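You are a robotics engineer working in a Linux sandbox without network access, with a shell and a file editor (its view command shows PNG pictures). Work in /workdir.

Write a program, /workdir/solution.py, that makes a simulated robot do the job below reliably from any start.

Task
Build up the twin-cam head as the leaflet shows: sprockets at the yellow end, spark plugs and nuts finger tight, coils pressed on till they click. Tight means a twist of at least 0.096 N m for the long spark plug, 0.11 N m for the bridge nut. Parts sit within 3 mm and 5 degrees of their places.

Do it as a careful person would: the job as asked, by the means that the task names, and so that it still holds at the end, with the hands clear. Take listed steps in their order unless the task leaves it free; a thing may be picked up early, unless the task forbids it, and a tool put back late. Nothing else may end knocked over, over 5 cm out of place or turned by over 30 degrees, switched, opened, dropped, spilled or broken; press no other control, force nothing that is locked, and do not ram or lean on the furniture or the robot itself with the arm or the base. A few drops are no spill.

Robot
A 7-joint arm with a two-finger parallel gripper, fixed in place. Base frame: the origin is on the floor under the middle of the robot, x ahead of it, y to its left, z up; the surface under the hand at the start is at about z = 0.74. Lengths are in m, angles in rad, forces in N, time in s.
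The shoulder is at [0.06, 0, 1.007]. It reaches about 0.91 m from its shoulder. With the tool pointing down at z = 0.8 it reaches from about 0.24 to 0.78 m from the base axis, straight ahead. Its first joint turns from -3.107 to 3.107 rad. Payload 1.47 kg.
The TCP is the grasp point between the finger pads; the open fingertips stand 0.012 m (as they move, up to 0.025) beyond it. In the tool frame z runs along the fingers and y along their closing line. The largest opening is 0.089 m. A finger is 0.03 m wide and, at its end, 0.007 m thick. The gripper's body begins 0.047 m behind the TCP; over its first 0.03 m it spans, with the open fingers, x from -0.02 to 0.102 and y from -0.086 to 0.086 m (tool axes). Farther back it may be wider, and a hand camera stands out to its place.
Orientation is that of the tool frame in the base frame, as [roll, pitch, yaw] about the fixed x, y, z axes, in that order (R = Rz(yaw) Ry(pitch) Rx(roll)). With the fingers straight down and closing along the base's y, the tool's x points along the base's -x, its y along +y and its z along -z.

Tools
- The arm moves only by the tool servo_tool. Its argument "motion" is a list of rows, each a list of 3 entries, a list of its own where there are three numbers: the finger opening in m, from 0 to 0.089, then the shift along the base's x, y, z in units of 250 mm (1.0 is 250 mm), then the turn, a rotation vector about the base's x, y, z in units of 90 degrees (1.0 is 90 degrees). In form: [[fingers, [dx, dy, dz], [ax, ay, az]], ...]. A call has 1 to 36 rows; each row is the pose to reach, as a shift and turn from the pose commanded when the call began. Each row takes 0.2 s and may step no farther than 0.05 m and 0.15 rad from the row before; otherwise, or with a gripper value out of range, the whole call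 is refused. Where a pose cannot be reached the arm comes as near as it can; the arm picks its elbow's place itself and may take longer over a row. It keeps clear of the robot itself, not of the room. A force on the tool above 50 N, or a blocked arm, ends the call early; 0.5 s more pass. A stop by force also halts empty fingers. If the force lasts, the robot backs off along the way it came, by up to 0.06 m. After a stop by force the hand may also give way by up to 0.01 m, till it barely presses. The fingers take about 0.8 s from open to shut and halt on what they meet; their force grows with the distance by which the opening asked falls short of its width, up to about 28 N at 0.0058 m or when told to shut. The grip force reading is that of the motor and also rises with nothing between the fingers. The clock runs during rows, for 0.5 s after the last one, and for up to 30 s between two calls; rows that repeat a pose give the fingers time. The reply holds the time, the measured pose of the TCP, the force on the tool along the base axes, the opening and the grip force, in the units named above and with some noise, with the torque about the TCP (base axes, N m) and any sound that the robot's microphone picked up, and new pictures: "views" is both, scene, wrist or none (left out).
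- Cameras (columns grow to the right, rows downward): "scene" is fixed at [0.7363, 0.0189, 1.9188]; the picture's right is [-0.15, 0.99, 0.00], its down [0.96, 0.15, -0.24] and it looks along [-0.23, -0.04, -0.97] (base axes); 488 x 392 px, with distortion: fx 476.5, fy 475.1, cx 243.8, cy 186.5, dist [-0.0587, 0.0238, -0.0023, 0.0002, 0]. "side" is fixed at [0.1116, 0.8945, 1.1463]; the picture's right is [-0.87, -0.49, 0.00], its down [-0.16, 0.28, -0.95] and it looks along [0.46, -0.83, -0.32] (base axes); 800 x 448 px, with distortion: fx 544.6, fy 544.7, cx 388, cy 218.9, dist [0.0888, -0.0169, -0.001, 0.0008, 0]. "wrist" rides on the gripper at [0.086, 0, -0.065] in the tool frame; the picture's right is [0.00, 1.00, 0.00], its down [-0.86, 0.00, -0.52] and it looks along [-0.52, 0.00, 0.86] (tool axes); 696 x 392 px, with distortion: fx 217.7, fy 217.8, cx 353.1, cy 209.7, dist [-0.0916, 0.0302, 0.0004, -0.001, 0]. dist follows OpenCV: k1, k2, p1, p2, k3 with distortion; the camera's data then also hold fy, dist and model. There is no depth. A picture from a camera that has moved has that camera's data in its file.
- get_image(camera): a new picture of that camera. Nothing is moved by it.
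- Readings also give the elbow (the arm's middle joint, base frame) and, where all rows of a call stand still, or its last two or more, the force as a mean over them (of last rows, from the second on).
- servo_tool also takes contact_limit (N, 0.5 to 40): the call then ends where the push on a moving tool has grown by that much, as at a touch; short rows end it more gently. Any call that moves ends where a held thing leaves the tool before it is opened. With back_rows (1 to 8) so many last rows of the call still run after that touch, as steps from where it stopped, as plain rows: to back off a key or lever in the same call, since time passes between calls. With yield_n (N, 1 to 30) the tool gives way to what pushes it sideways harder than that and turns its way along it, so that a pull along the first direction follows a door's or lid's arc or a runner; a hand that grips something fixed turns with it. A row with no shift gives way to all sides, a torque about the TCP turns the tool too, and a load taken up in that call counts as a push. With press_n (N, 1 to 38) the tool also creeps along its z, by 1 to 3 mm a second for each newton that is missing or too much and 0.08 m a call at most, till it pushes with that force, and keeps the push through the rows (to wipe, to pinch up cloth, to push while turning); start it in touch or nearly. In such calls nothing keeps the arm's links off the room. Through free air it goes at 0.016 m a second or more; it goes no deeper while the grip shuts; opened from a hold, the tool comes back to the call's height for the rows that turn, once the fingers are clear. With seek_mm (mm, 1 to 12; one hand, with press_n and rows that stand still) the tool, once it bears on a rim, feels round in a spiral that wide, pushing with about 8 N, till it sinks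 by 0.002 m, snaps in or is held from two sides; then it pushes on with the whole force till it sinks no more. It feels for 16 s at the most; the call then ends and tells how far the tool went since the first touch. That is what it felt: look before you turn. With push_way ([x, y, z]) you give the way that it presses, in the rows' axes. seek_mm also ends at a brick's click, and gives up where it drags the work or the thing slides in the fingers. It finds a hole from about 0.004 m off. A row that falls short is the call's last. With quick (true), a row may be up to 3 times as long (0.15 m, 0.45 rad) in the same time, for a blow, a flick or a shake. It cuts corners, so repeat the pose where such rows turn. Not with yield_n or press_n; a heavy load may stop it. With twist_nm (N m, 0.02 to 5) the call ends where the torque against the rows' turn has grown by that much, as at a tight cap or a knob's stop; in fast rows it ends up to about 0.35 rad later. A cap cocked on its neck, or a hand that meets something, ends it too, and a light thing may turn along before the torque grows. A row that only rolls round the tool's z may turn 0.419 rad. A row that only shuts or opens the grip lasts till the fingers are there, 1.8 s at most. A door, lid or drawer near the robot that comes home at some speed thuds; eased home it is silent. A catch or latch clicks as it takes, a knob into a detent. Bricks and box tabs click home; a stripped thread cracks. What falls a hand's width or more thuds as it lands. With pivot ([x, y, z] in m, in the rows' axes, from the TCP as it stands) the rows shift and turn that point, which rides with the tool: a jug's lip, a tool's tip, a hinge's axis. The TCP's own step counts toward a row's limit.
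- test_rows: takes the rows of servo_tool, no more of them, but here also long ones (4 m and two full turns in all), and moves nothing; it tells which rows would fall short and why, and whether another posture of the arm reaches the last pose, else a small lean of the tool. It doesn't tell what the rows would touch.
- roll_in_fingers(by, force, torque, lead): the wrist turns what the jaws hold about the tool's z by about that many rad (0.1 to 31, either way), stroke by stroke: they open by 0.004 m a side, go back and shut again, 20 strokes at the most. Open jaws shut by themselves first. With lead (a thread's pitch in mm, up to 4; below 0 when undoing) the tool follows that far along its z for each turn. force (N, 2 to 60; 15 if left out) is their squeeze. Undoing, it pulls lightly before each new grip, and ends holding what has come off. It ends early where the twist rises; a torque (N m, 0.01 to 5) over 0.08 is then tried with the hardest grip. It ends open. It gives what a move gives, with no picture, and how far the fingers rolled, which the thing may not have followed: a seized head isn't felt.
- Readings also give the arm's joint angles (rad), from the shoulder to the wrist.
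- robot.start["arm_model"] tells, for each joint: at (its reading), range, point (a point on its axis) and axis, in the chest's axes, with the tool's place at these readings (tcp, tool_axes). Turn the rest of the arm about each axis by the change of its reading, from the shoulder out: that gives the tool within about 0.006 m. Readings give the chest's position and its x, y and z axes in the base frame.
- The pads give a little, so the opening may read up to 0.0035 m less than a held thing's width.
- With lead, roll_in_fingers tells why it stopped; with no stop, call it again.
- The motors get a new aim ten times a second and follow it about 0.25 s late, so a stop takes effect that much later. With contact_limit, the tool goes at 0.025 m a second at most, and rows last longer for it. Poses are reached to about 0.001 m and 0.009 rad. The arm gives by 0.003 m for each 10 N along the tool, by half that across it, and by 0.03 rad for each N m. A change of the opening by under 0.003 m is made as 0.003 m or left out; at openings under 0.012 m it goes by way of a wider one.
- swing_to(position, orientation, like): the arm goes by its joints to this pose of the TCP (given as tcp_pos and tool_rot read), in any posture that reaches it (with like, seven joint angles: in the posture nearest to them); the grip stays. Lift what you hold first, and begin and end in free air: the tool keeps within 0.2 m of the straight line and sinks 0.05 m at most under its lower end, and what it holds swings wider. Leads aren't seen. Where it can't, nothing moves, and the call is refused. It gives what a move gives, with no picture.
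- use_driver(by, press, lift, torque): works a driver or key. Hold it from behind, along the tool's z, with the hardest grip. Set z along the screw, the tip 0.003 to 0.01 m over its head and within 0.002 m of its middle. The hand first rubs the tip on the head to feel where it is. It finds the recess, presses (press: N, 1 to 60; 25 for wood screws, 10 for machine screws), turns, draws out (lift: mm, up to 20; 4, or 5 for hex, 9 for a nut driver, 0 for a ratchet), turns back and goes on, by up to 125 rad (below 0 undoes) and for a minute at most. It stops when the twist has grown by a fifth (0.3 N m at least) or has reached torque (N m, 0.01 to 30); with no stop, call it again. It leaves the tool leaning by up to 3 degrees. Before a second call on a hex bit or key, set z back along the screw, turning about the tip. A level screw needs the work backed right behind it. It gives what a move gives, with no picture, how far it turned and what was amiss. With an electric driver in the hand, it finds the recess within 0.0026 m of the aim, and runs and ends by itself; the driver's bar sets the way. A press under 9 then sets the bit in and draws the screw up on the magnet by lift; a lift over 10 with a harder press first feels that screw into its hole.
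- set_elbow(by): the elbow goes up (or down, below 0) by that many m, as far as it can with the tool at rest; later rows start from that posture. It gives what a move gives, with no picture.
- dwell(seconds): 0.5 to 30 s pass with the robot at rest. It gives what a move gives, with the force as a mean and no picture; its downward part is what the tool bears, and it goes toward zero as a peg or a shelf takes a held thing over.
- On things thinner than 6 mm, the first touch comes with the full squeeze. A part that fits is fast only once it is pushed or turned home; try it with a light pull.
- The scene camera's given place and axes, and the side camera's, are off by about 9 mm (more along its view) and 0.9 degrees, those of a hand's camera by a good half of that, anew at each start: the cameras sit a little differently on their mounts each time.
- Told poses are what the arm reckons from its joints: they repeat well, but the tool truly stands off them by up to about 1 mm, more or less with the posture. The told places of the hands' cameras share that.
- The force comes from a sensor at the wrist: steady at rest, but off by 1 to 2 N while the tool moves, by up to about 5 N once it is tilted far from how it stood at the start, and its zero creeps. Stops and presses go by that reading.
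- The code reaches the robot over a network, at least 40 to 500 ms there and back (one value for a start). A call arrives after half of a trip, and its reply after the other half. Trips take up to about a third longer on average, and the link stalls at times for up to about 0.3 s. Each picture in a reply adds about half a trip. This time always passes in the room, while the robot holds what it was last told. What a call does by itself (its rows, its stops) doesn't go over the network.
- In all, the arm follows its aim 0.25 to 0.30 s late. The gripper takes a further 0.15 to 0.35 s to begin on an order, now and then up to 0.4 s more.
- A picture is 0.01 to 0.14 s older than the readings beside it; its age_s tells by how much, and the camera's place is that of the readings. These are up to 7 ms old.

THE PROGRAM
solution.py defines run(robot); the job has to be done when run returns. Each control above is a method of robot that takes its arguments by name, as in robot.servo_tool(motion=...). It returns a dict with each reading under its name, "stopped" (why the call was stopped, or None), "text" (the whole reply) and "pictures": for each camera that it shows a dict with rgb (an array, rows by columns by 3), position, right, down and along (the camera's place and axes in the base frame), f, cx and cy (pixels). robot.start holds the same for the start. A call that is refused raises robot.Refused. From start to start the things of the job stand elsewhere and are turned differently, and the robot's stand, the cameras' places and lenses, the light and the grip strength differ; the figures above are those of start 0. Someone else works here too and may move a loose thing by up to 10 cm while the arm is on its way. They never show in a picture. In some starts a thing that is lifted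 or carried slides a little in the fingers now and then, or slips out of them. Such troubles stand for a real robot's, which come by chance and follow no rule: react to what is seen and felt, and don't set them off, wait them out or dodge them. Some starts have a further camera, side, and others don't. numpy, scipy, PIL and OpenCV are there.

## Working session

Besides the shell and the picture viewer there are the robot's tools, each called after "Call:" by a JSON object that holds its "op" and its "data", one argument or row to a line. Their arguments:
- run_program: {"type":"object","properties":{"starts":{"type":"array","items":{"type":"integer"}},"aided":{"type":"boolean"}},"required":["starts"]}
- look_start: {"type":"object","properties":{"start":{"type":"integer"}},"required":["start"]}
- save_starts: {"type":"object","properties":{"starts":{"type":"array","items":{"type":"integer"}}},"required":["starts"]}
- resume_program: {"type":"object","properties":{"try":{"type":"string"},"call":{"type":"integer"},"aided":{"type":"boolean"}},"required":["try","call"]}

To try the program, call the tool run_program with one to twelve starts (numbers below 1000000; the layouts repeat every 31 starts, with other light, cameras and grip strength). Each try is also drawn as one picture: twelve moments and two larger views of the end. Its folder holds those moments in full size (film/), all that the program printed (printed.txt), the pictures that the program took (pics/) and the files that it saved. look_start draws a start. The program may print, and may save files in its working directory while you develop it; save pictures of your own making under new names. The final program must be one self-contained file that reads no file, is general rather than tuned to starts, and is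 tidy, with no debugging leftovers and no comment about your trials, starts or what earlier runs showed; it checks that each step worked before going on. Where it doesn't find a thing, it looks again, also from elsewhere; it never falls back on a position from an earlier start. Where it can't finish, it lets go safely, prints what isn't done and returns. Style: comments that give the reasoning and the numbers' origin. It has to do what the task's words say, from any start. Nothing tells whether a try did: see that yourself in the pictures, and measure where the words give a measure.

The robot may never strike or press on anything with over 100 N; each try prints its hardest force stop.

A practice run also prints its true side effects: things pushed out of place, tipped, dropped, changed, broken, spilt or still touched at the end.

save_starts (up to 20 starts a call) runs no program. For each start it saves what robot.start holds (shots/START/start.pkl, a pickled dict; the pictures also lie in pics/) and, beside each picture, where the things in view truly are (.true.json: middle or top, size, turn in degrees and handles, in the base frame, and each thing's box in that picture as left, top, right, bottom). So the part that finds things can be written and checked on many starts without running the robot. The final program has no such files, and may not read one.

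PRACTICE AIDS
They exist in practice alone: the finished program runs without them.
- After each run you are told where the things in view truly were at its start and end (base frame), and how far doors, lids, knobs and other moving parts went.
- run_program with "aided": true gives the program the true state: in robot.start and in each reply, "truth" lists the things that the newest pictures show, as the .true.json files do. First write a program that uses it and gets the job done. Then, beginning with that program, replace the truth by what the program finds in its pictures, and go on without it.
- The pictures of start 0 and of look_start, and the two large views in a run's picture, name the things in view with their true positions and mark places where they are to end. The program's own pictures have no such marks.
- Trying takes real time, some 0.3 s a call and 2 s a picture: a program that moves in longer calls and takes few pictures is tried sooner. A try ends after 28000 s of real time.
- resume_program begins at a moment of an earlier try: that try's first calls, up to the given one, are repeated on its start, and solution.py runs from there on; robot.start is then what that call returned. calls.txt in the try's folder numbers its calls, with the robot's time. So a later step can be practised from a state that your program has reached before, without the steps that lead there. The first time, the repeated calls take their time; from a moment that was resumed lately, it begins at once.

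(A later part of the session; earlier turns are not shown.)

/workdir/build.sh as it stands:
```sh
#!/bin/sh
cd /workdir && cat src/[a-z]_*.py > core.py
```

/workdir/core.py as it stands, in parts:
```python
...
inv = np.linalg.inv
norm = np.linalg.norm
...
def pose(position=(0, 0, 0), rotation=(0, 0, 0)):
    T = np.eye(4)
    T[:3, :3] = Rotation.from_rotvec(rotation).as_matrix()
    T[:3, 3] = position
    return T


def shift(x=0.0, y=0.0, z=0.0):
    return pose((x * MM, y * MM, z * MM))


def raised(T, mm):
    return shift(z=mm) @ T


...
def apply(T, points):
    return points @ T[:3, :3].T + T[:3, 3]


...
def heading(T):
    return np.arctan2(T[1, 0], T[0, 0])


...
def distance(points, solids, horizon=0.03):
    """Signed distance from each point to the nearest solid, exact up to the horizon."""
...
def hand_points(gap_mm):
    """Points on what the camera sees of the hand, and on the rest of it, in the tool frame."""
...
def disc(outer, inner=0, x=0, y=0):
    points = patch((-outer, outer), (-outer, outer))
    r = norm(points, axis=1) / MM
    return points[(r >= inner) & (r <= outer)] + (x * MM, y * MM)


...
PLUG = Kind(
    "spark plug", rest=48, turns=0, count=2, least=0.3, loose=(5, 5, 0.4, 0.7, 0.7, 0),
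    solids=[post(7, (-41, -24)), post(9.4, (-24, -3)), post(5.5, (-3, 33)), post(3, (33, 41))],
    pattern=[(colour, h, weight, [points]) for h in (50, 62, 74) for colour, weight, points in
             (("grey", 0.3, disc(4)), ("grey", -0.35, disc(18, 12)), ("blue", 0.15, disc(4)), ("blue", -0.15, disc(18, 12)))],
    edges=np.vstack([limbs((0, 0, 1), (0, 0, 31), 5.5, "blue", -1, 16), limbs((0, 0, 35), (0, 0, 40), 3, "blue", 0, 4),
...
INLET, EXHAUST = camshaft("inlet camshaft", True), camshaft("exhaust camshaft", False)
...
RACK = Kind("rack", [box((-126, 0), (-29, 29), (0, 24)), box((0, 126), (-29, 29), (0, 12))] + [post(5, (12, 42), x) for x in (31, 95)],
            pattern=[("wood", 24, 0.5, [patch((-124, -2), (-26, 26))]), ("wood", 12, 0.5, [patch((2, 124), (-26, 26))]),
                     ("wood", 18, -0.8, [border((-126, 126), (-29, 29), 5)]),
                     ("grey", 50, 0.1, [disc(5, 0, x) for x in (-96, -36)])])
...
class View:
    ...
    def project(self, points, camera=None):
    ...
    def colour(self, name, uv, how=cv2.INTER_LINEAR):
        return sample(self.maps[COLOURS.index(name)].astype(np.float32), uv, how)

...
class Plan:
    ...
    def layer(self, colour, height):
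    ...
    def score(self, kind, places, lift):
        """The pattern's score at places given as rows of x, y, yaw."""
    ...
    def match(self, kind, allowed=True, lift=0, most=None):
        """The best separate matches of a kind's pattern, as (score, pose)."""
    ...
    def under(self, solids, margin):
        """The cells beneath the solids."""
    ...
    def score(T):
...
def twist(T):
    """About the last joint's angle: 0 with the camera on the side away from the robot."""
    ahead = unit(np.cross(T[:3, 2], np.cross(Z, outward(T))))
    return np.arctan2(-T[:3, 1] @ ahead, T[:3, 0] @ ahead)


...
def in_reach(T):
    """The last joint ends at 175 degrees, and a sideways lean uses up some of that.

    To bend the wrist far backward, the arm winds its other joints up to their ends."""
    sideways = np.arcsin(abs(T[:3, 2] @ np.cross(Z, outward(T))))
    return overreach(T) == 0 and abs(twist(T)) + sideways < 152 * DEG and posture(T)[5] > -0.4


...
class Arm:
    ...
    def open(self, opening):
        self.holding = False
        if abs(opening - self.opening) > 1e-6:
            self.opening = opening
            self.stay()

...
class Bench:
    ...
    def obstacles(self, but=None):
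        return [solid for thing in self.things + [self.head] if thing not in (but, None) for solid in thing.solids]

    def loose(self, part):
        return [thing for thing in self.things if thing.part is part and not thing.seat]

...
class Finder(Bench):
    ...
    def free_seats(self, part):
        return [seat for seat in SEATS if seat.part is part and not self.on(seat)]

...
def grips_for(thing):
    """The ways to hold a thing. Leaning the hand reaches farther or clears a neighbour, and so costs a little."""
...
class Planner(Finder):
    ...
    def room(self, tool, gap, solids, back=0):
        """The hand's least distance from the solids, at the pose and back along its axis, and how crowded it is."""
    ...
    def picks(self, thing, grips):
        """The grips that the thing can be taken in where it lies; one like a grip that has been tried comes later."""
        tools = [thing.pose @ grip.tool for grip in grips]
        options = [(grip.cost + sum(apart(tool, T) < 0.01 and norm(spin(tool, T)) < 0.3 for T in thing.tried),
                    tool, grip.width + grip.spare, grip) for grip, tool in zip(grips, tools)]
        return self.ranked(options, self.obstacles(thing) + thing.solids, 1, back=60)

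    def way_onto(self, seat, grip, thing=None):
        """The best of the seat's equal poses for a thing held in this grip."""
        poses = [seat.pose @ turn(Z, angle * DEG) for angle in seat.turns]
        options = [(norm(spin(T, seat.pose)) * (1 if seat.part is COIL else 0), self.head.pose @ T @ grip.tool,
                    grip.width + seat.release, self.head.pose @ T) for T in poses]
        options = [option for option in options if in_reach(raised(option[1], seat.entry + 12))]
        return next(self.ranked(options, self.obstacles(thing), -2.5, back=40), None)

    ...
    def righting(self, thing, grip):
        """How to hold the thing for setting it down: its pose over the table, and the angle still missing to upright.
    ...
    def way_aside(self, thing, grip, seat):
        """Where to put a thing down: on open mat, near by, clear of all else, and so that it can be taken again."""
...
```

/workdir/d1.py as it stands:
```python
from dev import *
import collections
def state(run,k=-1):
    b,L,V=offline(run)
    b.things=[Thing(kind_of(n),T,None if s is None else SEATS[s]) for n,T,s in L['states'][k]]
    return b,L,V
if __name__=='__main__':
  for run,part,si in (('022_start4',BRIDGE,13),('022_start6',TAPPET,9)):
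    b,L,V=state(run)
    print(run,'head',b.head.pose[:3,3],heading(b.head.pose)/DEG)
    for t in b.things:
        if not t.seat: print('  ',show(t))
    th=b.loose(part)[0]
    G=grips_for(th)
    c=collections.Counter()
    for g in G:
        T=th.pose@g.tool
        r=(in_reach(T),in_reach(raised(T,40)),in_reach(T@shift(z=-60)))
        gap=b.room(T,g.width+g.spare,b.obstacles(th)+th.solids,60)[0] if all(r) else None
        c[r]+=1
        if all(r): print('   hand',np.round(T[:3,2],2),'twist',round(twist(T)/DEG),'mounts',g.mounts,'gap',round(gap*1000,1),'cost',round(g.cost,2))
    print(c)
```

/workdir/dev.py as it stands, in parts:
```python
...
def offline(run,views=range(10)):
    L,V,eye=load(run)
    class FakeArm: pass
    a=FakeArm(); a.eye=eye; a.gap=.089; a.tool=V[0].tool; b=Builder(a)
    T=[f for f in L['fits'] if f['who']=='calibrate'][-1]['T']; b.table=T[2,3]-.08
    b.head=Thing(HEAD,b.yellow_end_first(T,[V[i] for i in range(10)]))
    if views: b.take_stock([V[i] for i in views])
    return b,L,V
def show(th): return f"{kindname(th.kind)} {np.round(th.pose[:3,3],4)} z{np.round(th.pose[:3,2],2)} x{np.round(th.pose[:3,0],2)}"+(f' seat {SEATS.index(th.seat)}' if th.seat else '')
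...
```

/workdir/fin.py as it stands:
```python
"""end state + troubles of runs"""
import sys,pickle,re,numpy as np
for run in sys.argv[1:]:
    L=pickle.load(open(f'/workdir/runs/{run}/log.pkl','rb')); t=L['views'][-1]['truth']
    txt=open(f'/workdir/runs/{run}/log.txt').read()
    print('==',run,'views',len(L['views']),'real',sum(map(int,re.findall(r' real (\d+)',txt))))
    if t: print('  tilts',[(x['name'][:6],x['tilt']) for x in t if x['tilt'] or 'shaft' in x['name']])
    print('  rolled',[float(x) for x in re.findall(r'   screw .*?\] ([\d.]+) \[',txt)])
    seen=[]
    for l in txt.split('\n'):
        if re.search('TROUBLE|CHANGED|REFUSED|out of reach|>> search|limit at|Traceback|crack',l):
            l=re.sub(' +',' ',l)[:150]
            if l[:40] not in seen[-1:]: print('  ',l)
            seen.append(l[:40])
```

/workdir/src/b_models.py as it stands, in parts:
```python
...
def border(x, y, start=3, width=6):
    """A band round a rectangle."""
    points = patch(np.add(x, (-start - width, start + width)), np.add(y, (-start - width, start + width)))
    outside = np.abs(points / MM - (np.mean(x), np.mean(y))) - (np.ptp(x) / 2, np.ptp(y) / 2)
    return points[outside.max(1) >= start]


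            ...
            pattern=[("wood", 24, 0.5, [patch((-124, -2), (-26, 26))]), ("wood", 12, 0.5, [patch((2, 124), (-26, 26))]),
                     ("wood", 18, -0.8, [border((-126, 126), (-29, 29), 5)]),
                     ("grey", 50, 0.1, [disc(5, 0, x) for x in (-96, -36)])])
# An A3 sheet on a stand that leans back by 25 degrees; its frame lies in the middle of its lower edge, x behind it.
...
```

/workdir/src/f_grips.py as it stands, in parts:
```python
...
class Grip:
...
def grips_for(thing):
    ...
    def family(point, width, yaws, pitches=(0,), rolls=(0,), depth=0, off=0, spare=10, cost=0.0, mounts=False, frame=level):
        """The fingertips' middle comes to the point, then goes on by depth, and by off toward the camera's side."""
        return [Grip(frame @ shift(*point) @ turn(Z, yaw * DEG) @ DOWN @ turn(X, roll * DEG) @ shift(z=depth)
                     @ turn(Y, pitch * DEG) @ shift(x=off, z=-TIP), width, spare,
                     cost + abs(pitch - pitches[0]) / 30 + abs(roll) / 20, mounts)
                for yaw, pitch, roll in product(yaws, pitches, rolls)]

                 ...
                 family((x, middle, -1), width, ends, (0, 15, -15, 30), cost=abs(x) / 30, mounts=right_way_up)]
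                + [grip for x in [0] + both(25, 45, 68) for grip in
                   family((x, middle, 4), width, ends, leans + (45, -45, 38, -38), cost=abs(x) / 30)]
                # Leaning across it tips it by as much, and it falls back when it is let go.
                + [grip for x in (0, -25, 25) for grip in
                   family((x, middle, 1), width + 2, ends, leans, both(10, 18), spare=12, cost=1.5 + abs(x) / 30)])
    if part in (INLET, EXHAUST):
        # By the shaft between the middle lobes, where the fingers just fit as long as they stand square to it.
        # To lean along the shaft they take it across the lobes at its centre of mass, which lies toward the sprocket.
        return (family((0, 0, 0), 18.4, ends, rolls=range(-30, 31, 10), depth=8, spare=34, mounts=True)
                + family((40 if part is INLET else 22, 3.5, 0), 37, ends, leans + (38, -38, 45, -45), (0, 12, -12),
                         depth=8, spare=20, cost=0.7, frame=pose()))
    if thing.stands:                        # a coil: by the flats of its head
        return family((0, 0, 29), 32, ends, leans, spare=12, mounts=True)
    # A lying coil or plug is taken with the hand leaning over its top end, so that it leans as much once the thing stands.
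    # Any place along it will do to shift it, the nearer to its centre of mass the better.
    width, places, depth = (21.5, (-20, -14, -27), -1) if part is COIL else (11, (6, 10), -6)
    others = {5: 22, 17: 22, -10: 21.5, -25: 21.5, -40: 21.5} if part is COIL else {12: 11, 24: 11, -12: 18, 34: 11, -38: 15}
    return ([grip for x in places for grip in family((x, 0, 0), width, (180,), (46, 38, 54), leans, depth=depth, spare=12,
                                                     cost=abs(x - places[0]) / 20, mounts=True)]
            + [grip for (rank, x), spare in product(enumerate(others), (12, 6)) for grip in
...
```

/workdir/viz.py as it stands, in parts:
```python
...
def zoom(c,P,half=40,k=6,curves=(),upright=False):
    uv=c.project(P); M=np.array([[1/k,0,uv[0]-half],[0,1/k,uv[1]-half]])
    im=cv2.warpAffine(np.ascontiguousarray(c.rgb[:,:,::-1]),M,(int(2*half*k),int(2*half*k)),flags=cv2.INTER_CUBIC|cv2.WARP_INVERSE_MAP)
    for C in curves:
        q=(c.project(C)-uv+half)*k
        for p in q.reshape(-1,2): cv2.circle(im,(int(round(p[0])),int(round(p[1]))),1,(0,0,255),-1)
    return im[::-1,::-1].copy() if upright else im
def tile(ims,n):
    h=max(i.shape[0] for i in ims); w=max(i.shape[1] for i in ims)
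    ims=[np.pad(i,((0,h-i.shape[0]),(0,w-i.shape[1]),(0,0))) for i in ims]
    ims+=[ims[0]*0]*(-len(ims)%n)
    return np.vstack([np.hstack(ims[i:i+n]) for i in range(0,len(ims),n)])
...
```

Call:
{"op": "run_program", "data": {
  "starts": [3,4,6,10,11,12],
  "aided": true
}}

```text
start 3: the program ran to its end; ended at 2234 s after 881 calls; force stops 0; side effects: none; picture: runs/023_start3/film.png
truly, at the start (base frame, m): bucket tappet middle [0.805, 0.213, 0.753], turned 105.0 degrees; bucket tappet middle [0.821, 0.305, 0.753], turned -92.0 degrees; bucket tappet middle [0.421, 0.377, 0.753], turned -52.0 degrees; bucket tappet middle [0.493, 0.176, 0.753], turned -153.0 degrees; bucket tappet middle [0.706, 0.141, 0.753], turned -16.0 degrees; bucket tappet middle [0.848, 0.37, 0.753], turned 23.0 degrees; bucket tappet middle [0.41, -0.101, 0.753], turned 92.0 degrees; bucket tappet middle [0.681, 0.465, 0.753], turned -11.0 degrees; inlet camshaft middle [0.58, -0.314, 0.783], turned -112.0 degrees; exhaust camshaft middle [0.666, -0.34, 0.783], turned -112.0 degrees; cam bridge middle [0.517, 0.475, 0.752], turned -27.0 degrees; cam bridge middle [0.393, 0.085, 0.752], turned 26.0 degrees; long spark plug middle [0.445, -0.2, 0.788], turned -90.0 degrees; long spark plug middle [0.445, -0.26, 0.788], turned -90.0 degrees; pencil coil middle [0.347, -0.304, 0.753], turned -153.0 degrees; pencil coil middle [0.416, -0.448, 0.754], turned 120.0 degrees
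truly, at the end (base frame, m): bucket tappet middle [0.525, 0.058, 0.819], turned 21.0 degrees; bucket tappet middle [0.615, 0.058, 0.819], turned -28.0 degrees; bucket tappet middle [0.615, -0.022, 0.819], turned -97.0 degrees; bucket tappet middle [0.525, 0.022, 0.819], turned 175.0 degrees; bucket tappet middle [0.615, 0.022, 0.819], turned -34.0 degrees; bucket tappet middle [0.525, -0.058, 0.819], turned -21.0 degrees; bucket tappet middle [0.525, -0.022, 0.819], turned 122.0 degrees; bucket tappet middle [0.615, -0.058, 0.819], turned -111.0 degrees; inlet camshaft middle [0.525, -0.018, 0.847], turned -90.0 degrees; exhaust camshaft middle [0.615, -0.01, 0.847], turned -90.0 degrees; cam bridge middle [0.57, -0.093, 0.86], turned -90.0 degrees; cam bridge middle [0.57, 0.092, 0.86], turned 90.0 degrees; long spark plug middle [0.57, 0.04, 0.848], turned -54.0 degrees; long spark plug middle [0.57, -0.04, 0.848], turned -54.0 degrees; pencil coil middle [0.564, 0.04, 0.894], turned -90.0 degrees; pencil coil middle [0.563, -0.04, 0.894], turned -90.0 degrees
The head is built up.

start 4: the program ran to its end; ended at 2083 s after 867 calls; force stops 0; side effects: none; picture: runs/023_start4/film.png
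truly, at the start (base frame, m): bucket tappet middle [0.564, 0.4, 0.753], turned -121.0 degrees; bucket tappet middle [0.659, 0.561, 0.753], turned -10.0 degrees; bucket tappet middle [0.446, 0.311, 0.753], turned -122.0 degrees; bucket tappet middle [0.741, 0.065, 0.753], turned 95.0 degrees; bucket tappet middle [0.449, 0.486, 0.753], turned 126.0 degrees; bucket tappet middle [0.772, 0.005, 0.753], turned -152.0 degrees; bucket tappet middle [0.455, 0.134, 0.753], turned -122.0 degrees; bucket tappet middle [0.443, 0.048, 0.753], turned 158.0 degrees; inlet camshaft middle [0.658, -0.231, 0.783], turned -83.0 degrees; exhaust camshaft middle [0.746, -0.211, 0.783], turned -83.0 degrees; cam bridge middle [0.501, 0.256, 0.752], turned 174.0 degrees; cam bridge middle [0.545, 0.57, 0.752], turned 60.0 degrees; long spark plug middle [0.503, -0.14, 0.788], turned -89.0 degrees; long spark plug middle [0.504, -0.2, 0.788], turned -89.0 degrees; pencil coil middle [0.439, -0.24, 0.754], turned 99.0 degrees; pencil coil middle [0.497, -0.379, 0.76], turned -92.0 degrees
truly, at the end (base frame, m): bucket tappet middle [0.575, 0.108, 0.819], turned 118.0 degrees; bucket tappet middle [0.665, -0.009, 0.819], turned -132.0 degrees; bucket tappet middle [0.665, 0.028, 0.819], turned -168.0 degrees; bucket tappet middle [0.665, 0.108, 0.819], turned 155.0 degrees; bucket tappet middle [0.575, 0.028, 0.819], turned -151.0 degrees; bucket tappet middle [0.575, 0.072, 0.819], turned 157.0 degrees; inlet camshaft middle [0.575, 0.032, 0.847], turned -90.0 degrees; exhaust camshaft middle [0.665, 0.039, 0.847], turned -90.0 degrees; cam bridge middle [0.621, 0.141, 0.86], turned 90.0 degrees; cam bridge middle [0.621, -0.042, 0.86], turned 90.0 degrees; long spark plug middle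 [0.62, 0.089, 0.848], turned -54.0 degrees; long spark plug middle [0.62, 0.009, 0.848], turned -52.0 degrees; pencil coil middle [0.614, 0.089, 0.894], turned -90.0 degrees; pencil coil middle [0.614, 0.01, 0.894], turned -90.0 degrees; bridge nut middle [0.689, 0.141, 0.876], turned -85.0 degrees; bridge nut middle [0.551, 0.142, 0.876], turned -117.0 degrees
The head is built up.

start 6: the program ran to its end; ended at 2085 s after 799 calls; force stops 0; side effects: none; picture: runs/023_start6/film.png
truly, at the start (base frame, m): bucket tappet middle [0.485, 0.215, 0.753], turned -28.0 degrees; bucket tappet middle [0.541, 0.289, 0.753], turned -132.0 degrees; bucket tappet middle [0.494, 0.385, 0.753], turned 163.0 degrees; bucket tappet middle [0.704, -0.009, 0.753], turned 68.0 degrees; bucket tappet middle [0.444, 0.318, 0.753], turned 99.0 degrees; bucket tappet middle [0.618, 0.426, 0.753], turned 152.0 degrees; bucket tappet middle [0.417, -0.116, 0.753], turned -8.0 degrees; bucket tappet middle [0.839, 0.164, 0.753], turned -7.0 degrees; inlet camshaft middle [0.59, -0.361, 0.783], turned -87.0 degrees; exhaust camshaft middle [0.679, -0.348, 0.783], turned -87.0 degrees; cam bridge middle [0.457, 0.057, 0.752], turned 180.0 degrees; cam bridge middle [0.394, 0.018, 0.752], turned 11.0 degrees; long spark plug middle [0.48, -0.314, 0.788], turned -118.0 degrees; long spark plug middle [0.452, -0.367, 0.788], turned -118.0 degrees; pencil coil middle [0.335, -0.429, 0.752], turned 155.0 degrees; pencil coil middle [0.439, -0.597, 0.754], turned -11.0 degrees
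truly, at the end (base frame, m): bucket tappet middle [0.525, -0.122, 0.819], turned -59.0 degrees; bucket tappet middle [0.615, -0.122, 0.819], turned -162.0 degrees; bucket tappet middle [0.615, -0.042, 0.819], turned -166.0 degrees; bucket tappet middle [0.615, -0.078, 0.819], turned 23.0 degrees; bucket tappet middle [0.525, -0.042, 0.819], turned -21.0 degrees; bucket tappet middle [0.525, -0.158, 0.819], turned 16.0 degrees; bucket tappet middle [0.525, -0.078, 0.819], turned -9.0 degrees; bucket tappet middle [0.615, -0.158, 0.819], turned -91.0 degrees; inlet camshaft middle [0.525, -0.118, 0.847], turned -90.0 degrees; exhaust camshaft middle [0.615, -0.11, 0.847], turned -90.0 degrees; cam bridge middle [0.57, -0.007, 0.86], turned 90.0 degrees; cam bridge middle [0.57, -0.192, 0.86], turned 90.0 degrees; long spark plug middle [0.57, -0.06, 0.848], turned -82.0 degrees; long spark plug middle [0.57, -0.14, 0.848], turned -83.0 degrees; pencil coil middle [0.563, -0.06, 0.894], turned -90.0 degrees; pencil coil middle [0.563, -0.14, 0.894], turned -90.0 degrees
The head is built up.

start 10: the program ran to its end; ended at 1956 s after 825 calls; force stops 0; side effects: none; picture: runs/023_start10/film.png
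truly, at the start (base frame, m): bucket tappet middle [0.748, 0.182, 0.753], turned -52.0 degrees; bucket tappet middle [0.853, 0.079, 0.753], turned 153.0 degrees; bucket tappet middle [0.572, 0.322, 0.753], turned 107.0 degrees; bucket tappet middle [0.491, -0.012, 0.753], turned 164.0 degrees; bucket tappet middle [0.518, 0.304, 0.753], turned 159.0 degrees; bucket tappet middle [0.461, 0.338, 0.753], turned -84.0 degrees; bucket tappet middle [0.702, -0.121, 0.753], turned -97.0 degrees; bucket tappet middle [0.446, 0.174, 0.753], turned -160.0 degrees; inlet camshaft middle [0.6, -0.452, 0.783], turned -92.0 degrees; exhaust camshaft middle [0.69, -0.447, 0.783], turned -92.0 degrees; cam bridge middle [0.416, -0.083, 0.752], turned 3.0 degrees; cam bridge middle [0.473, 0.05, 0.752], turned -85.0 degrees; long spark plug middle [0.438, -0.365, 0.788], turned -105.0 degrees; long spark plug middle [0.423, -0.423, 0.788], turned -105.0 degrees; pencil coil middle [0.458, -0.519, 0.759], turned -15.0 degrees; pencil coil middle [0.395, -0.622, 0.76], turned -105.0 degrees
truly, at the end (base frame, m): bucket tappet middle [0.615, -0.259, 0.819], turned -142.0 degrees; bucket tappet middle [0.525, -0.258, 0.819], turned 68.0 degrees; bucket tappet middle [0.525, -0.143, 0.819], turned 2.0 degrees; bucket tappet middle [0.525, -0.178, 0.819], turned 149.0 degrees; bucket tappet middle [0.615, -0.222, 0.819], turned 128.0 degrees; bucket tappet middle [0.615, -0.142, 0.819], turned -54.0 degrees; bucket tappet middle [0.615, -0.178, 0.819], turned -128.0 degrees; bucket tappet middle [0.525, -0.222, 0.819], turned 124.0 degrees; inlet camshaft middle [0.525, -0.219, 0.847], turned -90.0 degrees; exhaust camshaft middle [0.615, -0.21, 0.847], turned -90.0 degrees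; cam bridge middle [0.57, -0.108, 0.86], turned 90.0 degrees; cam bridge middle [0.57, -0.292, 0.86], turned -90.0 degrees; long spark plug middle [0.57, -0.16, 0.848], turned -68.0 degrees; long spark plug middle [0.57, -0.24, 0.848], turned -83.0 degrees; pencil coil middle [0.564, -0.16, 0.894], turned -90.0 degrees; pencil coil middle [0.563, -0.24, 0.894], turned -90.0 degrees
The head is built up.

start 11: the program ran to its end; ended at 1167 s after 485 calls; force stops 0; side effects: none; picture: runs/023_start11/film.png
truly, at the start (base frame, m): bucket tappet middle [0.387, 0.416, 0.753], turned -146.0 degrees; bucket tappet middle [0.531, 0.478, 0.753], turned -105.0 degrees; bucket tappet middle [0.441, 0.387, 0.753], turned 115.0 degrees; bucket tappet middle [0.648, 0.105, 0.753], turned -98.0 degrees; bucket tappet middle [0.688, -0.017, 0.753], turned -131.0 degrees; bucket tappet middle [0.417, 0.322, 0.753], turned -29.0 degrees; bucket tappet middle [0.403, 0.081, 0.753], turned -129.0 degrees; bucket tappet middle [0.708, 0.272, 0.753], turned 136.0 degrees; inlet camshaft middle [0.538, -0.338, 0.783], turned -77.0 degrees; exhaust camshaft middle [0.691, -0.361, 0.768], turned -60.0 degrees; cam bridge middle [0.383, 0.178, 0.752], turned -74.0 degrees; cam bridge middle [0.432, 0.257, 0.752], turned -90.0 degrees; long spark plug middle [0.364, -0.088, 0.788], turned -84.0 degrees; long spark plug middle [0.37, -0.148, 0.788], turned -84.0 degrees; pencil coil middle [0.306, -0.228, 0.759], turned -180.0 degrees; pencil coil middle [0.351, -0.475, 0.754], turned -175.0 degrees
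truly, at the end (base frame, m): bucket tappet middle [0.565, 0.058, 0.819], turned -116.0 degrees; bucket tappet middle [0.475, -0.058, 0.819], turned -74.0 degrees; bucket tappet middle [0.475, 0.058, 0.819], turned -5.0 degrees; bucket tappet middle [0.565, 0.022, 0.819], turned -84.0 degrees; bucket tappet middle [0.475, -0.022, 0.819], turned -86.0 degrees; bucket tappet middle [0.565, -0.022, 0.819], turned -75.0 degrees; bucket tappet middle [0.475, 0.022, 0.819], turned 64.0 degrees; bucket tappet middle [0.565, -0.058, 0.819], turned 38.0 degrees; inlet camshaft middle [0.475, -0.018, 0.847], turned -90.0 degrees; exhaust camshaft middle [0.69, -0.361, 0.768], turned -60.0 degrees; cam bridge middle [0.383, 0.178, 0.752], turned -74.0 degrees; cam bridge middle [0.432, 0.257, 0.752], turned -90.0 degrees; long spark plug middle [0.52, 0.04, 0.848], turned -48.0 degrees; long spark plug middle [0.52, -0.04, 0.848], turned -48.0 degrees; pencil coil middle [0.306, -0.228, 0.759], turned -180.0 degrees; pencil coil middle [0.351, -0.475, 0.754], turned -175.0 degrees
tappet: the tappet is not where it was expected
exhaust camshaft: there is no way to take the exhaust camshaft
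exhaust camshaft: there is no way to take the exhaust camshaft
exhaust camshaft: there is no way to take the exhaust camshaft
exhaust camshaft: there is no way to take the exhaust camshaft
exhaust camshaft: there is no way to take the exhaust camshaft
exhaust camshaft: there is no way to take the exhaust camshaft
exhaust camshaft: there is no way to take the exhaust camshaft
exhaust camshaft: there is no way to take the exhaust camshaft
exhaust camshaft: there is no way to take the exhaust camshaft
exhaust camshaft: there is no way to take the exhaust camshaft
exhaust camshaft: there is no way to take the exhaust camshaft
exhaust camshaft: there is no way to take the exhaust camshaft
exhaust camshaft: there is no way to take the exhaust camshaft
exhaust camshaft: there is no way to take the exhaust camshaft
Not done: exhaust camshaft, bridge, bridge, nut, nut, nut, nut, coil, coil

start 12: the program ran to its end; ended at 2060 s after 827 calls; force stops 0; side effects: none; picture: runs/023_start12/film.png
truly, at the start (base frame, m): bucket tappet middle [0.724, 0.371, 0.753], turned -86.0 degrees; bucket tappet middle [0.545, 0.054, 0.753], turned -103.0 degrees; bucket tappet middle [0.316, 0.239, 0.753], turned 59.0 degrees; bucket tappet middle [0.645, -0.061, 0.753], turned -38.0 degrees; bucket tappet middle [0.435, 0.24, 0.753], turned -177.0 degrees; bucket tappet middle [0.745, 0.169, 0.753], turned -156.0 degrees; bucket tappet middle [0.78, 0.252, 0.753], turned 56.0 degrees; bucket tappet middle [0.639, -0.117, 0.753], turned -96.0 degrees; inlet camshaft middle [0.507, -0.358, 0.783], turned -100.0 degrees; exhaust camshaft middle [0.597, -0.366, 0.783], turned -100.0 degrees; cam bridge middle [0.287, -0.008, 0.752], turned 15.0 degrees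; cam bridge middle [0.411, 0.129, 0.752], turned -156.0 degrees; long spark plug middle [0.311, -0.335, 0.788], turned -73.0 degrees; long spark plug middle [0.328, -0.392, 0.788], turned -73.0 degrees; pencil coil middle [0.265, -0.462, 0.754], turned 159.0 degrees; pencil coil middle [0.406, -0.57, 0.76], turned -73.0 degrees
truly, at the end (base frame, m): bucket tappet middle [0.515, -0.158, 0.819], turned 162.0 degrees; bucket tappet middle [0.425, -0.078, 0.819], turned -178.0 degrees; bucket tappet middle [0.425, -0.042, 0.819], turned -61.0 degrees; bucket tappet middle [0.425, -0.122, 0.819], turned -38.0 degrees; bucket tappet middle [0.515, -0.122, 0.819], turned 153.0 degrees; bucket tappet middle [0.515, -0.042, 0.819], turned -96.0 degrees; bucket tappet middle [0.425, -0.158, 0.819], turned -67.0 degrees; bucket tappet middle [0.515, -0.078, 0.819], turned -55.0 degrees; inlet camshaft middle [0.425, -0.118, 0.847], turned -90.0 degrees; exhaust camshaft middle [0.515, -0.11, 0.847], turned -90.0 degrees; cam bridge middle [0.471, -0.192, 0.86], turned 90.0 degrees; cam bridge middle [0.469, -0.007, 0.86], turned -90.0 degrees; long spark plug middle [0.47, -0.06, 0.848], turned -23.0 degrees; long spark plug middle [0.47, -0.14, 0.848], turned -23.0 degrees; pencil coil middle [0.463, -0.14, 0.894], turned -90.0 degrees; pencil coil middle [0.463, -0.06, 0.894], turned -90.0 degrees
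The head is built up.
```

```bash
cd /workdir && python3 fin.py 023_start{3,4,6,10,11,12} | cut -c1-170; cat > d8.py <<'E'
from d1 import *
run=sys.argv[1]; part=getattr(core,sys.argv[2])
b,L,V=state(run); seat=b.free_seats(part)[0]
print(run,'head',b.head.pose[:3,3])
for t in b.things:
    if not t.seat: print('  ',show(t))
for th in b.loose(part):
    grips=[replace(g,cost=g.cost+b.righting(th,g)[1]/(10*DEG)) for g in grips_for(th)]
    for g in islice(b.picks(th,grips),10):
        T=th.pose@g.tool; w=b.way_aside(th,g,seat)
        print('hand',np.round(T[:3,2],2),'twist',round(twist(T)/DEG),'mounts',g.mounts,'cost',round(g.cost,2),'onto',b.way_onto(seat,g,th) is not None,'aside',None if w is None else w[:3,3])
im=np.dstack([b.plan.layer('blue',0),b.plan.layer('light',0),b.plan.layer('light',0)])*255; im[~b.mat]*=.4; im[b.plan.under(b.obstacles(),0),2]=255
cv2.imwrite('v/a.png',np.uint8(np.clip(im,0,255))[::-1,::-1])
E
python3 d8.py 023_start11 EXHAUST
```

```text
== 023_start3 views 185 real 2831
  tilts [('inlet ', 0), ('exhaus', 0)]
  rolled [25.0, 25.05, 37.99, 37.65, 37.51, 37.53]
    grip [80] kept 0.47 best 0.97 gap 0.0277 CHANGED [-0.3 -0.7 4.2] [ 1.4 -2.5 -0. ]
    grip [157] kept 0.52 best 0.73 gap 0.0221 CHANGED [-0.9 -3.7 -1.2] [ 7.9 -1.4 -0. ]
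    grip [169] kept 0.62 best 1.0 gap 0.0221 CHANGED [0.8 5.3 3.9] [-2.6 0.5 -0. ]
== 023_start4 views 187 real 2656
  tilts [('inlet ', 0), ('exhaus', 1)]
  rolled [25.05, 25.02, 37.95, 37.64, 37.54, 38.09]
    grip [79] kept 0.6 best 0.83 gap 0.0276 CHANGED [1.8 1.5 5.2] [ 7.1 -7.1 0. ]
== 023_start6 views 164 real 2816
  tilts [('inlet ', 0), ('exhaus', 0)]
  rolled [25.02, 24.98, 38.77, 37.58, 37.49, 37.89]
    grip [72] kept 0.54 best 0.9 gap 0.0282 CHANGED [-2.3 0.9 6.8] [ 1.8 3.2 -0. ]
== 023_start10 views 166 real 2577
  tilts [('inlet ', 0), ('exhaus', 0)]
  rolled [25.07, 26.62, 45.21, 37.69, 37.96, 37.79]
    grip [66] kept 0.57 best 0.78 gap 0.0281 CHANGED [4.7 0.2 7. ] [ -0. -20.8 0. ]
== 023_start11 views 143 real 1080
  tilts [('inlet ', 0), ('exhaus', 4), ('pencil', 96), ('pencil', 86)]
  rolled [25.03, 24.98]
   !! TROUBLE take the tappet is not where it was expected 503
   >> search tappet TAPPET [0.7069 0.2725 0.7525] z[0. 0. 1.] x[1. 0. 0.] 503
   !! TROUBLE bring there is no way to take the exhaust camshaft 978
== 023_start12 views 173 real 2584
  tilts [('inlet ', 0), ('exhaus', 0)]
  rolled [25.05, 27.46, 37.57, 37.57, 38.89, 37.55]
    stop move 1980 [0.4132, -0.1383, 0.9761] F [1.1, 0.0, 0.5] g 0.0888 None ["out of reach, approached as far as the arm can: row 1 (row 1: the arm woul
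    stop move 1981 [0.4131, -0.1382, 0.9771] F [1.1, -0.1, 0.3] g 0.0888 None ["out of reach, approached as far as the arm can: row 1 (row 1: the arm wou
023_start11 head [0.5195 0.0001 0.8207]
   LEAFLET [ 0.7425 -0.0145  0.7407] z[0. 0. 1.] x[1.   0.02 0.  ]
   TRAY [0.588  0.2995 0.7407] z[0. 0. 1.] x[0. 1. 0.]
   CRADLE [ 0.5755 -0.308   0.7407] z[0. 0. 1.] x[-0.22  0.97  0.  ]
   RACK [ 0.3745 -0.18    0.7407] z[0. 0. 1.] x[-0.1   0.99  0.  ]
   EXHAUST [ 0.6857 -0.3513  0.7676] z[-0.04  0.07  1.  ] x[ 0.5  -0.86  0.08]
   BRIDGE [0.4309 0.257  0.7518] z[0. 0. 1.] x[1. 0. 0.]
   BRIDGE [0.3826 0.1776 0.7518] z[0. 0. 1.] x[0.96 0.28 0.  ]
   COIL [ 0.3524 -0.4814  0.7545] z[1.   0.08 0.04] x[-0.09  0.98  0.17]
   COIL [ 0.3062 -0.2217  0.7593] z[-0.99  0.09 -0.08] x[-0.09 -1.   -0.  ]
   NUT [0.3091 0.4753 0.7468] z[0. 0. 1.] x[1. 0. 0.]
   NUT [0.3698 0.3308 0.7468] z[0. 0. 1.] x[1. 0. 0.]
   NUT [0.3146 0.4111 0.7466] z[0. 0. 1.] x[1. 0. 0.]
   NUT [0.4657 0.3074 0.7466] z[0. 0. 1.] x[1. 0. 0.]
```

View /workdir/v/a.png

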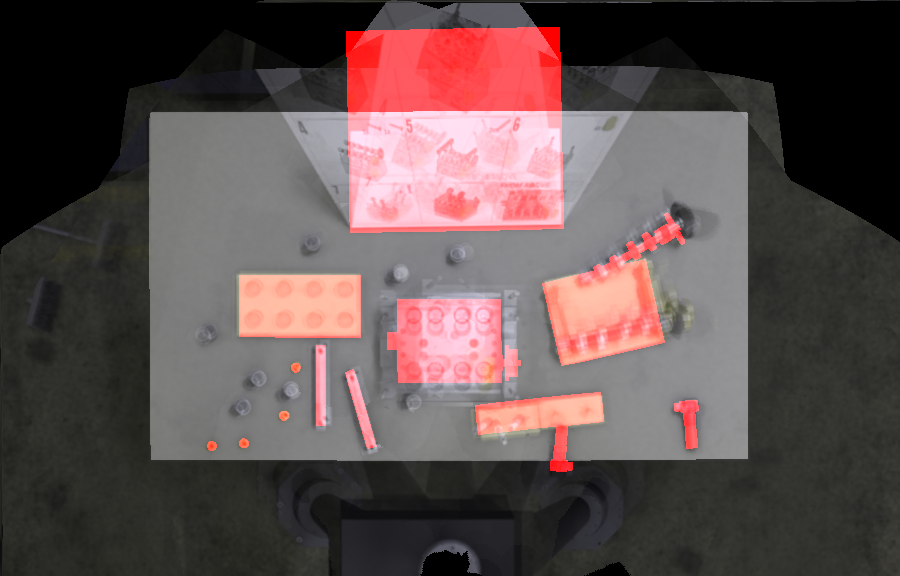

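```bash
cd /workdir && cat > d9.py <<'E'
from d1 import *
run=sys.argv[1]; part=getattr(core,sys.argv[2])
b,L,V=state(run); th=b.loose(part)[0]
if len(sys.argv)>3: th.pose=L['fits'][int(sys.argv[3])]['T']
print(show(th))
for g in grips_for(th):
    T=th.pose@g.tool
    if all((in_reach(T),in_reach(raised(T,40)),in_reach(T@shift(z=-60)))):
        P=np.vstack(hand_points(round(g.width+g.spare)))
        ds=[(round(b.room(T,g.width+g.spare,o.solids,60)[0]*1000,1),o.kind.name[:6],np.round(P[distance(apply(T,P),o.solids).argmin()]*1000)) for o in b.things+[b.head]]
        print('hand',np.round(T[:3,2],2),'tw',round(twist(T)/DEG),g.mounts,[(float(a),n,p.tolist()) for a,n,p in ds if a<1])
E
python3 d9.py 023_start11 EXHAUST -1; grep -n "out of reach" runs/023_start12/log.txt | cut -c1-400; n=$(grep -n "out of reach" runs/023_start12/log.txt | head -1| cut -d: -f1); sed -n "$((n-4)),$((n+5))p" runs/023_start12/log.txt | sed 's/  */ /g' | cut -c1-160
```

```text
EXHAUST [ 0.6857 -0.3513  0.7676] z[-0.04  0.07  1.  ] x[ 0.5  -0.86  0.08]
hand [ 0.04 -0.07 -1.  ] tw 31 True [(-6.0, 'cradle', [15.0, 38.0, 10.0])]
hand [ 0.19  0.02 -0.98] tw 31 True [(-7.2, 'cradle', [15.0, 38.0, 3.0])]
hand [ 0.33  0.11 -0.94] tw 31 True [(-8.9, 'cradle', [15.0, 38.0, -1.0])]
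hand [ 0.47  0.19 -0.86] tw 33 True [(-9.2, 'cradle', [9.0, 50.0, -16.0])]
hand [ 0.04 -0.07 -1.  ] tw -149 True [(-6.0, 'cradle', [-15.0, -38.0, 10.0])]
hand [ 0.22  0.04 -0.98] tw 30 False [(-7.4, 'cradle', [-8.0, 40.0, 2.0])]
hand [ 0.17 -0.29 -0.94] tw 29 False [(-5.6, 'cradle', [-8.0, 40.0, 13.0])]
hand [ 0.34 -0.18 -0.92] tw 31 False [(-6.8, 'cradle', [0.0, 40.0, 2.0])]
hand [-0.01 -0.39 -0.92] tw 27 False [(-5.2, 'cradle', [-8.0, 40.0, 16.0])]
hand [ 0.28 -0.49 -0.83] tw 26 False [(-5.7, 'cradle', [-8.0, 40.0, 16.0])]
hand [ 0.44 -0.4  -0.81] tw 31 False [(-7.4, 'cradle', [4.0, 40.0, 2.0])]
hand [ 0.13 -0.58 -0.81] tw 22 False [(-5.1, 'cradle', [-8.0, 40.0, 16.0])]
hand [ 0.34 -0.58 -0.74] tw 24 False [(-5.8, 'cradle', [0.0, 40.0, 9.0])]
hand [ 0.48 -0.5  -0.72] tw 30 False [(-7.6, 'cradle', [8.0, 40.0, 2.0])]
hand [ 0.2  -0.66 -0.72] tw 18 False [(-5.2, 'cradle', [-4.0, 40.0, 16.0])]
hand [ 0.38 -0.66 -0.65] tw 21 False [(-5.5, 'cradle', [4.0, 40.0, 9.0])]
hand [ 0.51 -0.58 -0.64] tw 28 False [(-7.2, 'cradle', [11.0, 40.0, 2.0])]
hand [ 0.25 -0.73 -0.64] tw 14 False [(-5.5, 'cradle', [-4.0, 40.0, 16.0])]
hand [ 0.34 -0.18 -0.92] tw -149 False [(-6.8, 'cradle', [0.0, -40.0, 2.0])]
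598:  stop move 1980 [0.4132, -0.1383, 0.9761] F [1.1, 0.0, 0.5] g 0.0888 None ["out of reach, approached as far as the arm can: row 1 (row 1: the arm would meet the robot's body; short by 0.003 m and 0.07 rad)"]
599:  stop move 1981 [0.4131, -0.1382, 0.9771] F [1.1, -0.1, 0.3] g 0.0888 None ["out of reach, approached as far as the arm can: row 1 (row 1: the arm would meet the robot's body; short by 0.019 m and 0.0 rad)"]
 look 165 carry 1963 [ 0.4662 -0.1613 0.9422] q [-1.25 0.31 0.55 1.93 0.6 1.49 0.83]
 grip [165] kept 0.63 best 0.62 gap 0.022 
 stop feel 1969 [0.4663, -0.1612, 0.8913] F [0.2, 0.0, 1.4] g 0.022 stopped in row 17: the force on the tool changed by as much as was asked; the commanded pose
 insert [ 0.4659 -0.1603 0.8916] gap 0.0336 F [0.7, 0.4, 0.6] T [-0.13, 0.07, 0.08] ['mean force: [0.6, 0.25, 0.72]']
 stop move 1980 [0.4132, -0.1383, 0.9761] F [1.1, 0.0, 0.5] g 0.0888 None ["out of reach, approached as far as the arm can: row 1 (row 1: the arm would meet the
 stop move 1981 [0.4131, -0.1382, 0.9771] F [1.1, -0.1, 0.3] g 0.0888 None ["out of reach, approached as far as the arm can: row 1 (row 1: the arm would meet th
 look 166 line_up 1986 [ 0.4087 -0.1344 0.9779] q [-0.11 -0.82 -0.28 3.05 0.46 0.04 -0.18]
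 look 167 line_up 1991 [ 0.4034 -0.1476 0.9712] q [ 0.16 -1. -1. 3.02 -0.24 0.11 -1.64]
 fit 569 line_up coil [166, 167] [ 0.4694 -0.1399 0.8955] d [-0.6 0.9 0.1] [ 0.2 -0.1 0. ] share 0.59
 fit 570 adopt coil [166, 167] [ 0.4697 -0.1398 0.8953] d [ 0.4 0.1 -0.1] [-0.1 0.3 2.9] share 0.66
```

```bash
cd /workdir && cat > wire.py <<'E'
from d1 import *
import viz
def wired(v,P0,solids,half=70,k=4,col=(0,0,255)):
    im=viz.zoom(v,P0,half=half,k=k)
    for S,h,r in solids:
        if r: continue
        C=np.array(list(product(*[(-a,a) for a in h])))
        for i in range(8):
            for j in range(i):
                if (C[i]!=C[j]).sum()==1:
                    q=(v.project(apply(S,np.linspace(C[i],C[j],8)))-v.project(P0)+half)*k; cv2.polylines(im,[np.int32(q)],False,col,1)
    return im
E
python3 - <<'E'
from wire import *
b,L,V=state('023_start11'); th=b.loose(EXHAUST)[0]; cr=[t for t in b.things if t.kind is CRADLE][0]
n=len(L['views'])
cv2.imwrite('v/a.png',viz.tile([wired(V[i],th.pose[:3,3],cr.solids,half=115,k=2.1) for i in range(n-3,n)],3))
for c in product((-83,-102),(-72,),(43,)): print(np.round(apply(inv(th.pose)@cr.pose,np.array(c)*MM)*1000))
E
grep -A3 ">> take EXH\|>> take INL" runs/023_start3/log.txt | cut -c1-150 | head -12; grep -h "stop feel" -B3 runs/023_start3/log.txt | grep -A3 "gap 0.01[78]" | grep stop | cut -c1-90
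```

```text
[  9. -29.  15.]
[ 27. -35.  14.]
>> take INLET [ 0.5862 -0.2979  0.7837] z[-0. -0.  1.] x[-0.37 -0.93 -0.  ] hand[ 0.  0. -1.] twist 82 mounts True 1001
  look 107 take 1012 [ 0.5855 -0.2981  0.8606] q [-0.48  0.55 -0.05  1.59  0.04  1.    1.41]
  fit 367 take inlet camshaft [107] [ 0.5861 -0.2981  0.7838] d [-0.1 -0.1  0.1] [-0.2  0.1  0. ] share 0.93
  fit 368 take inlet camshaft [104, 105, 106, 107] [ 0.5862 -0.2979  0.7836] d [-0. -0. -0.] [-0.  0.  0.] share 0.93
--
>> take EXHAUST [ 0.6681 -0.3309  0.7837] z[-0. -0.  1.] x[-0.38 -0.93 -0.  ] hand[ 0.  0. -1.] twist 84 mounts True 1064
  look 115 take 1075 [ 0.6684 -0.3308  0.861 ] q [-0.49  0.93 -0.01  0.95  0.02  1.26  1.45]
  fit 394 take exhaust camshaft [115] [ 0.6683 -0.3308  0.783 ] d [ 0.2  0.2 -0.7] [ 0.2 -0.1  0.2] share 0.92
  fit 395 take exhaust camshaft [112, 113, 114, 115] [ 0.6681 -0.331   0.7836] d [ 0.  -0.1 -0.1] [-0.   0.   0.1] share 0.89
  stop feel 1036 [0.525, -0.0003, 0.8655] F [-1.2, -0.2, -5.2] g 0.0185 stopped in row 8: 
  stop feel 1100 [0.615, -0.0004, 0.865] F [-0.7, -0.3, -3.9] g 0.0185 stopped in row 8: t
  stop feel 1156 [0.5703, 0.0915, 0.8832] F [-0.6, -0.4, 0.8] g 0.0182 stopped in row 13: 
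  stop feel 1206 [0.5701, -0.0925, 0.8835] F [0.0, -0.4, 0.9] g 0.0182 stopped in row 13: 
```

View /workdir/v/a.png

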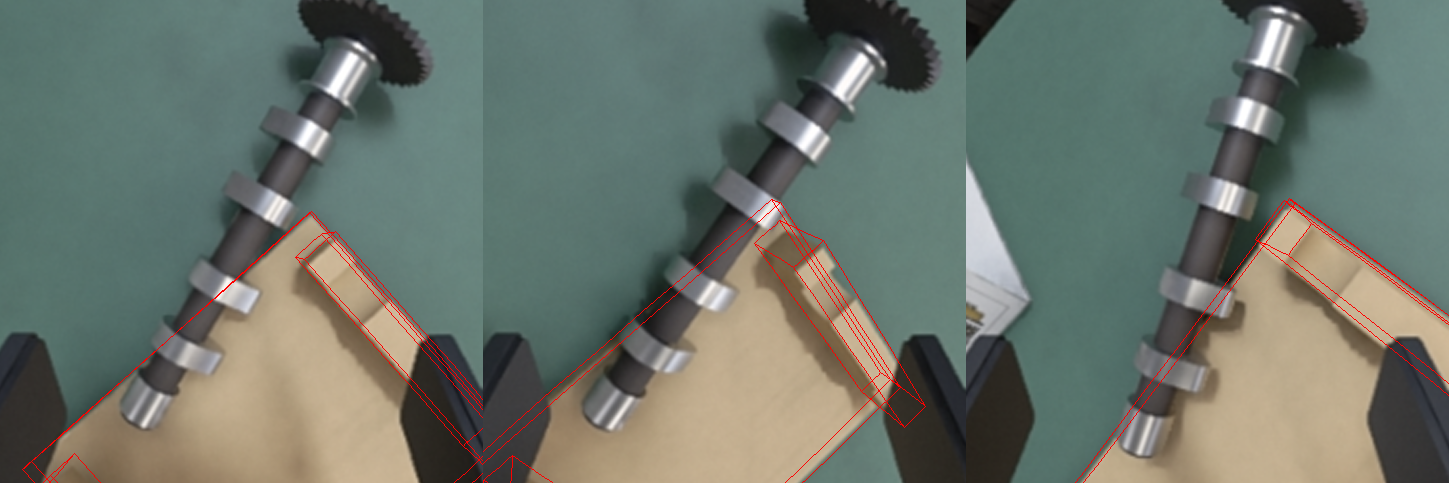

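```bash
cd /workdir && python3 - <<'E'
p='/workdir/src/f_grips.py'; s=open(p).read()
old=s[s.index("        # To lean along the shaft they take"):s.index("    if thing.stands:                        # a coil")]
new='''        # Else they take it across the lobes, near its centre of mass, which lies toward the sprocket.
        return (family((0, 0, 0), 18.4, ends, rolls=range(-30, 31, 10), depth=8, spare=34, mounts=True)
                + [grip for x, spare in product((22, 40, 58), (20, 8)) for grip in
                   family((x, 3.5, 0), 37, ends, leans + (38, -38, 45, -45), (0, 12, -12), depth=8, spare=spare, frame=pose(),
                          cost=2.7 - spare / 10 + abs(x - (40 if part is INLET else 22)) / 12)])
'''
s=s.replace(old,new); open(p,'w').write(s)
E
./build.sh; python3 d8.py 023_start11 EXHAUST | grep hand; cat > d10.py <<'E'
from dev import *
for run in sys.argv[1:]:
    b,L,V=offline(run); pl=b.plan
    P=np.mean([t.pose[:3,3] for t in b.loose(PLUG)],0); out=[]
    for name,extra in (('old',RACK.pattern[3:]),('new',[("grey",h,0.15,[disc(4,0,x) for x in(-96,-36)]) for h in(50,62,74)])):
        k=replace(RACK,pattern=RACK.pattern[:3]+extra)
        sc,T=pl.match(k,norm(pl.grid-P[:2],axis=-1)<.15,most=1)[0]
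        out.append((name,round(sc,2),round(pl.score(k,np.array([[*T[:2,3],heading(T)+np.pi]]),0)[0],2),np.round(apply(inv(T),P)[:2]*1000)))
    print(run,*out)
E
python3 d10.py 023_start{3,4,6,10,11,12} 017_start{0,1} 013_start8 | sed 's/np.float32//g; s/array//g'
```

```text
hand [ 0.17 -0.29 -0.94] twist 27 mounts False cost 4.2 onto False aside [ 0.4481 -0.431   0.7643]
hand [ 0.34 -0.18 -0.92] twist 30 mounts False cost 4.8 onto False aside [ 0.4481 -0.431   0.7643]
hand [ 0.17 -0.29 -0.94] twist 28 mounts False cost 3.9 onto True aside [ 0.4481 -0.431   0.7643]
hand [ 0.34 -0.18 -0.92] twist -150 mounts False cost 4.8 onto False aside [ 0.4682 -0.4533  0.7643]
hand [-0.01 -0.39 -0.92] twist 27 mounts False cost 4.5 onto True aside [ 0.4481 -0.431   0.7643]
hand [ 0.28 -0.49 -0.83] twist 25 mounts False cost 4.7 onto False aside [ 0.4481 -0.431   0.7643]
hand [ 0.13 -0.58 -0.81] twist 20 mounts False cost 5.3 onto True aside [0.428  0.4087 0.7643]
hand [ 0.13 -0.58 -0.81] twist 21 mounts False cost 5.0 onto True aside [ 0.4481 -0.431   0.7643]
hand [ 0.2  -0.66 -0.72] twist 17 mounts False cost 5.57 onto True aside [0.4682 0.4533 0.7643]
hand [ 0.17 -0.29 -0.94] twist 27 mounts False cost 5.4 onto False aside [ 0.4481 -0.431   0.7643]
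023_start3 ('old', (1.01), (0.87), ([-65.,   1.])) ('new', (1.35), (0.89), ([-65.,   0.]))
023_start4 ('old', (0.99), (0.83), ([-67.,   0.])) ('new', (1.34), (0.84), ([-67.,   0.]))
023_start6 ('old', (1.0), (0.89), ([-63.,   1.])) ('new', (1.35), (0.89), ([-64.,   1.]))
023_start10 ('old', (1.0), (0.86), ([-65.,   1.])) ('new', (1.34), (0.85), ([-66.,   1.]))
023_start11 ('old', (0.88), (0.96), ([62.,  1.])) ('new', (1.34), (0.85), ([-67.,  -0.]))
023_start12 ('old', (0.99), (0.87), ([-64.,  -1.])) ('new', (1.34), (0.87), ([-65.,  -1.]))
017_start0 ('old', (0.97), (0.86), ([-64.,   1.])) ('new', (1.31), (0.89), ([-65.,   0.]))
017_start1 ('old', (0.94), (0.8), ([-66.,  -1.])) ('new', (1.28), (0.92), ([-66.,  -1.]))
013_start8 ('old', (0.96), (0.82), ([-66.,  -1.])) ('new', (1.31), (0.83), ([-66.,  -1.]))
```

```bash
cd /workdir && python3 - <<'E'
p='/workdir/src/b_models.py'; s=open(p).read()
old='''                     ("wood", 18, -0.8, [border((-126, 126), (-29, 29), 5)]),
                     ("grey", 50, 0.1, [disc(5, 0, x) for x in (-96, -36)])])'''
new='''                     ("wood", 18, -0.8, [border((-126, 126), (-29, 29), 5)])]
            + [("grey", h, 0.15, [disc(4, 0, x) for x in (-96, -36)]) for h in (50, 62, 74)])      # the plugs in it'''
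assert old in s
open(p,'w').write(s.replace(old,new))
E
./build.sh; python3 -c "import core"
```

```text
(no output)
```

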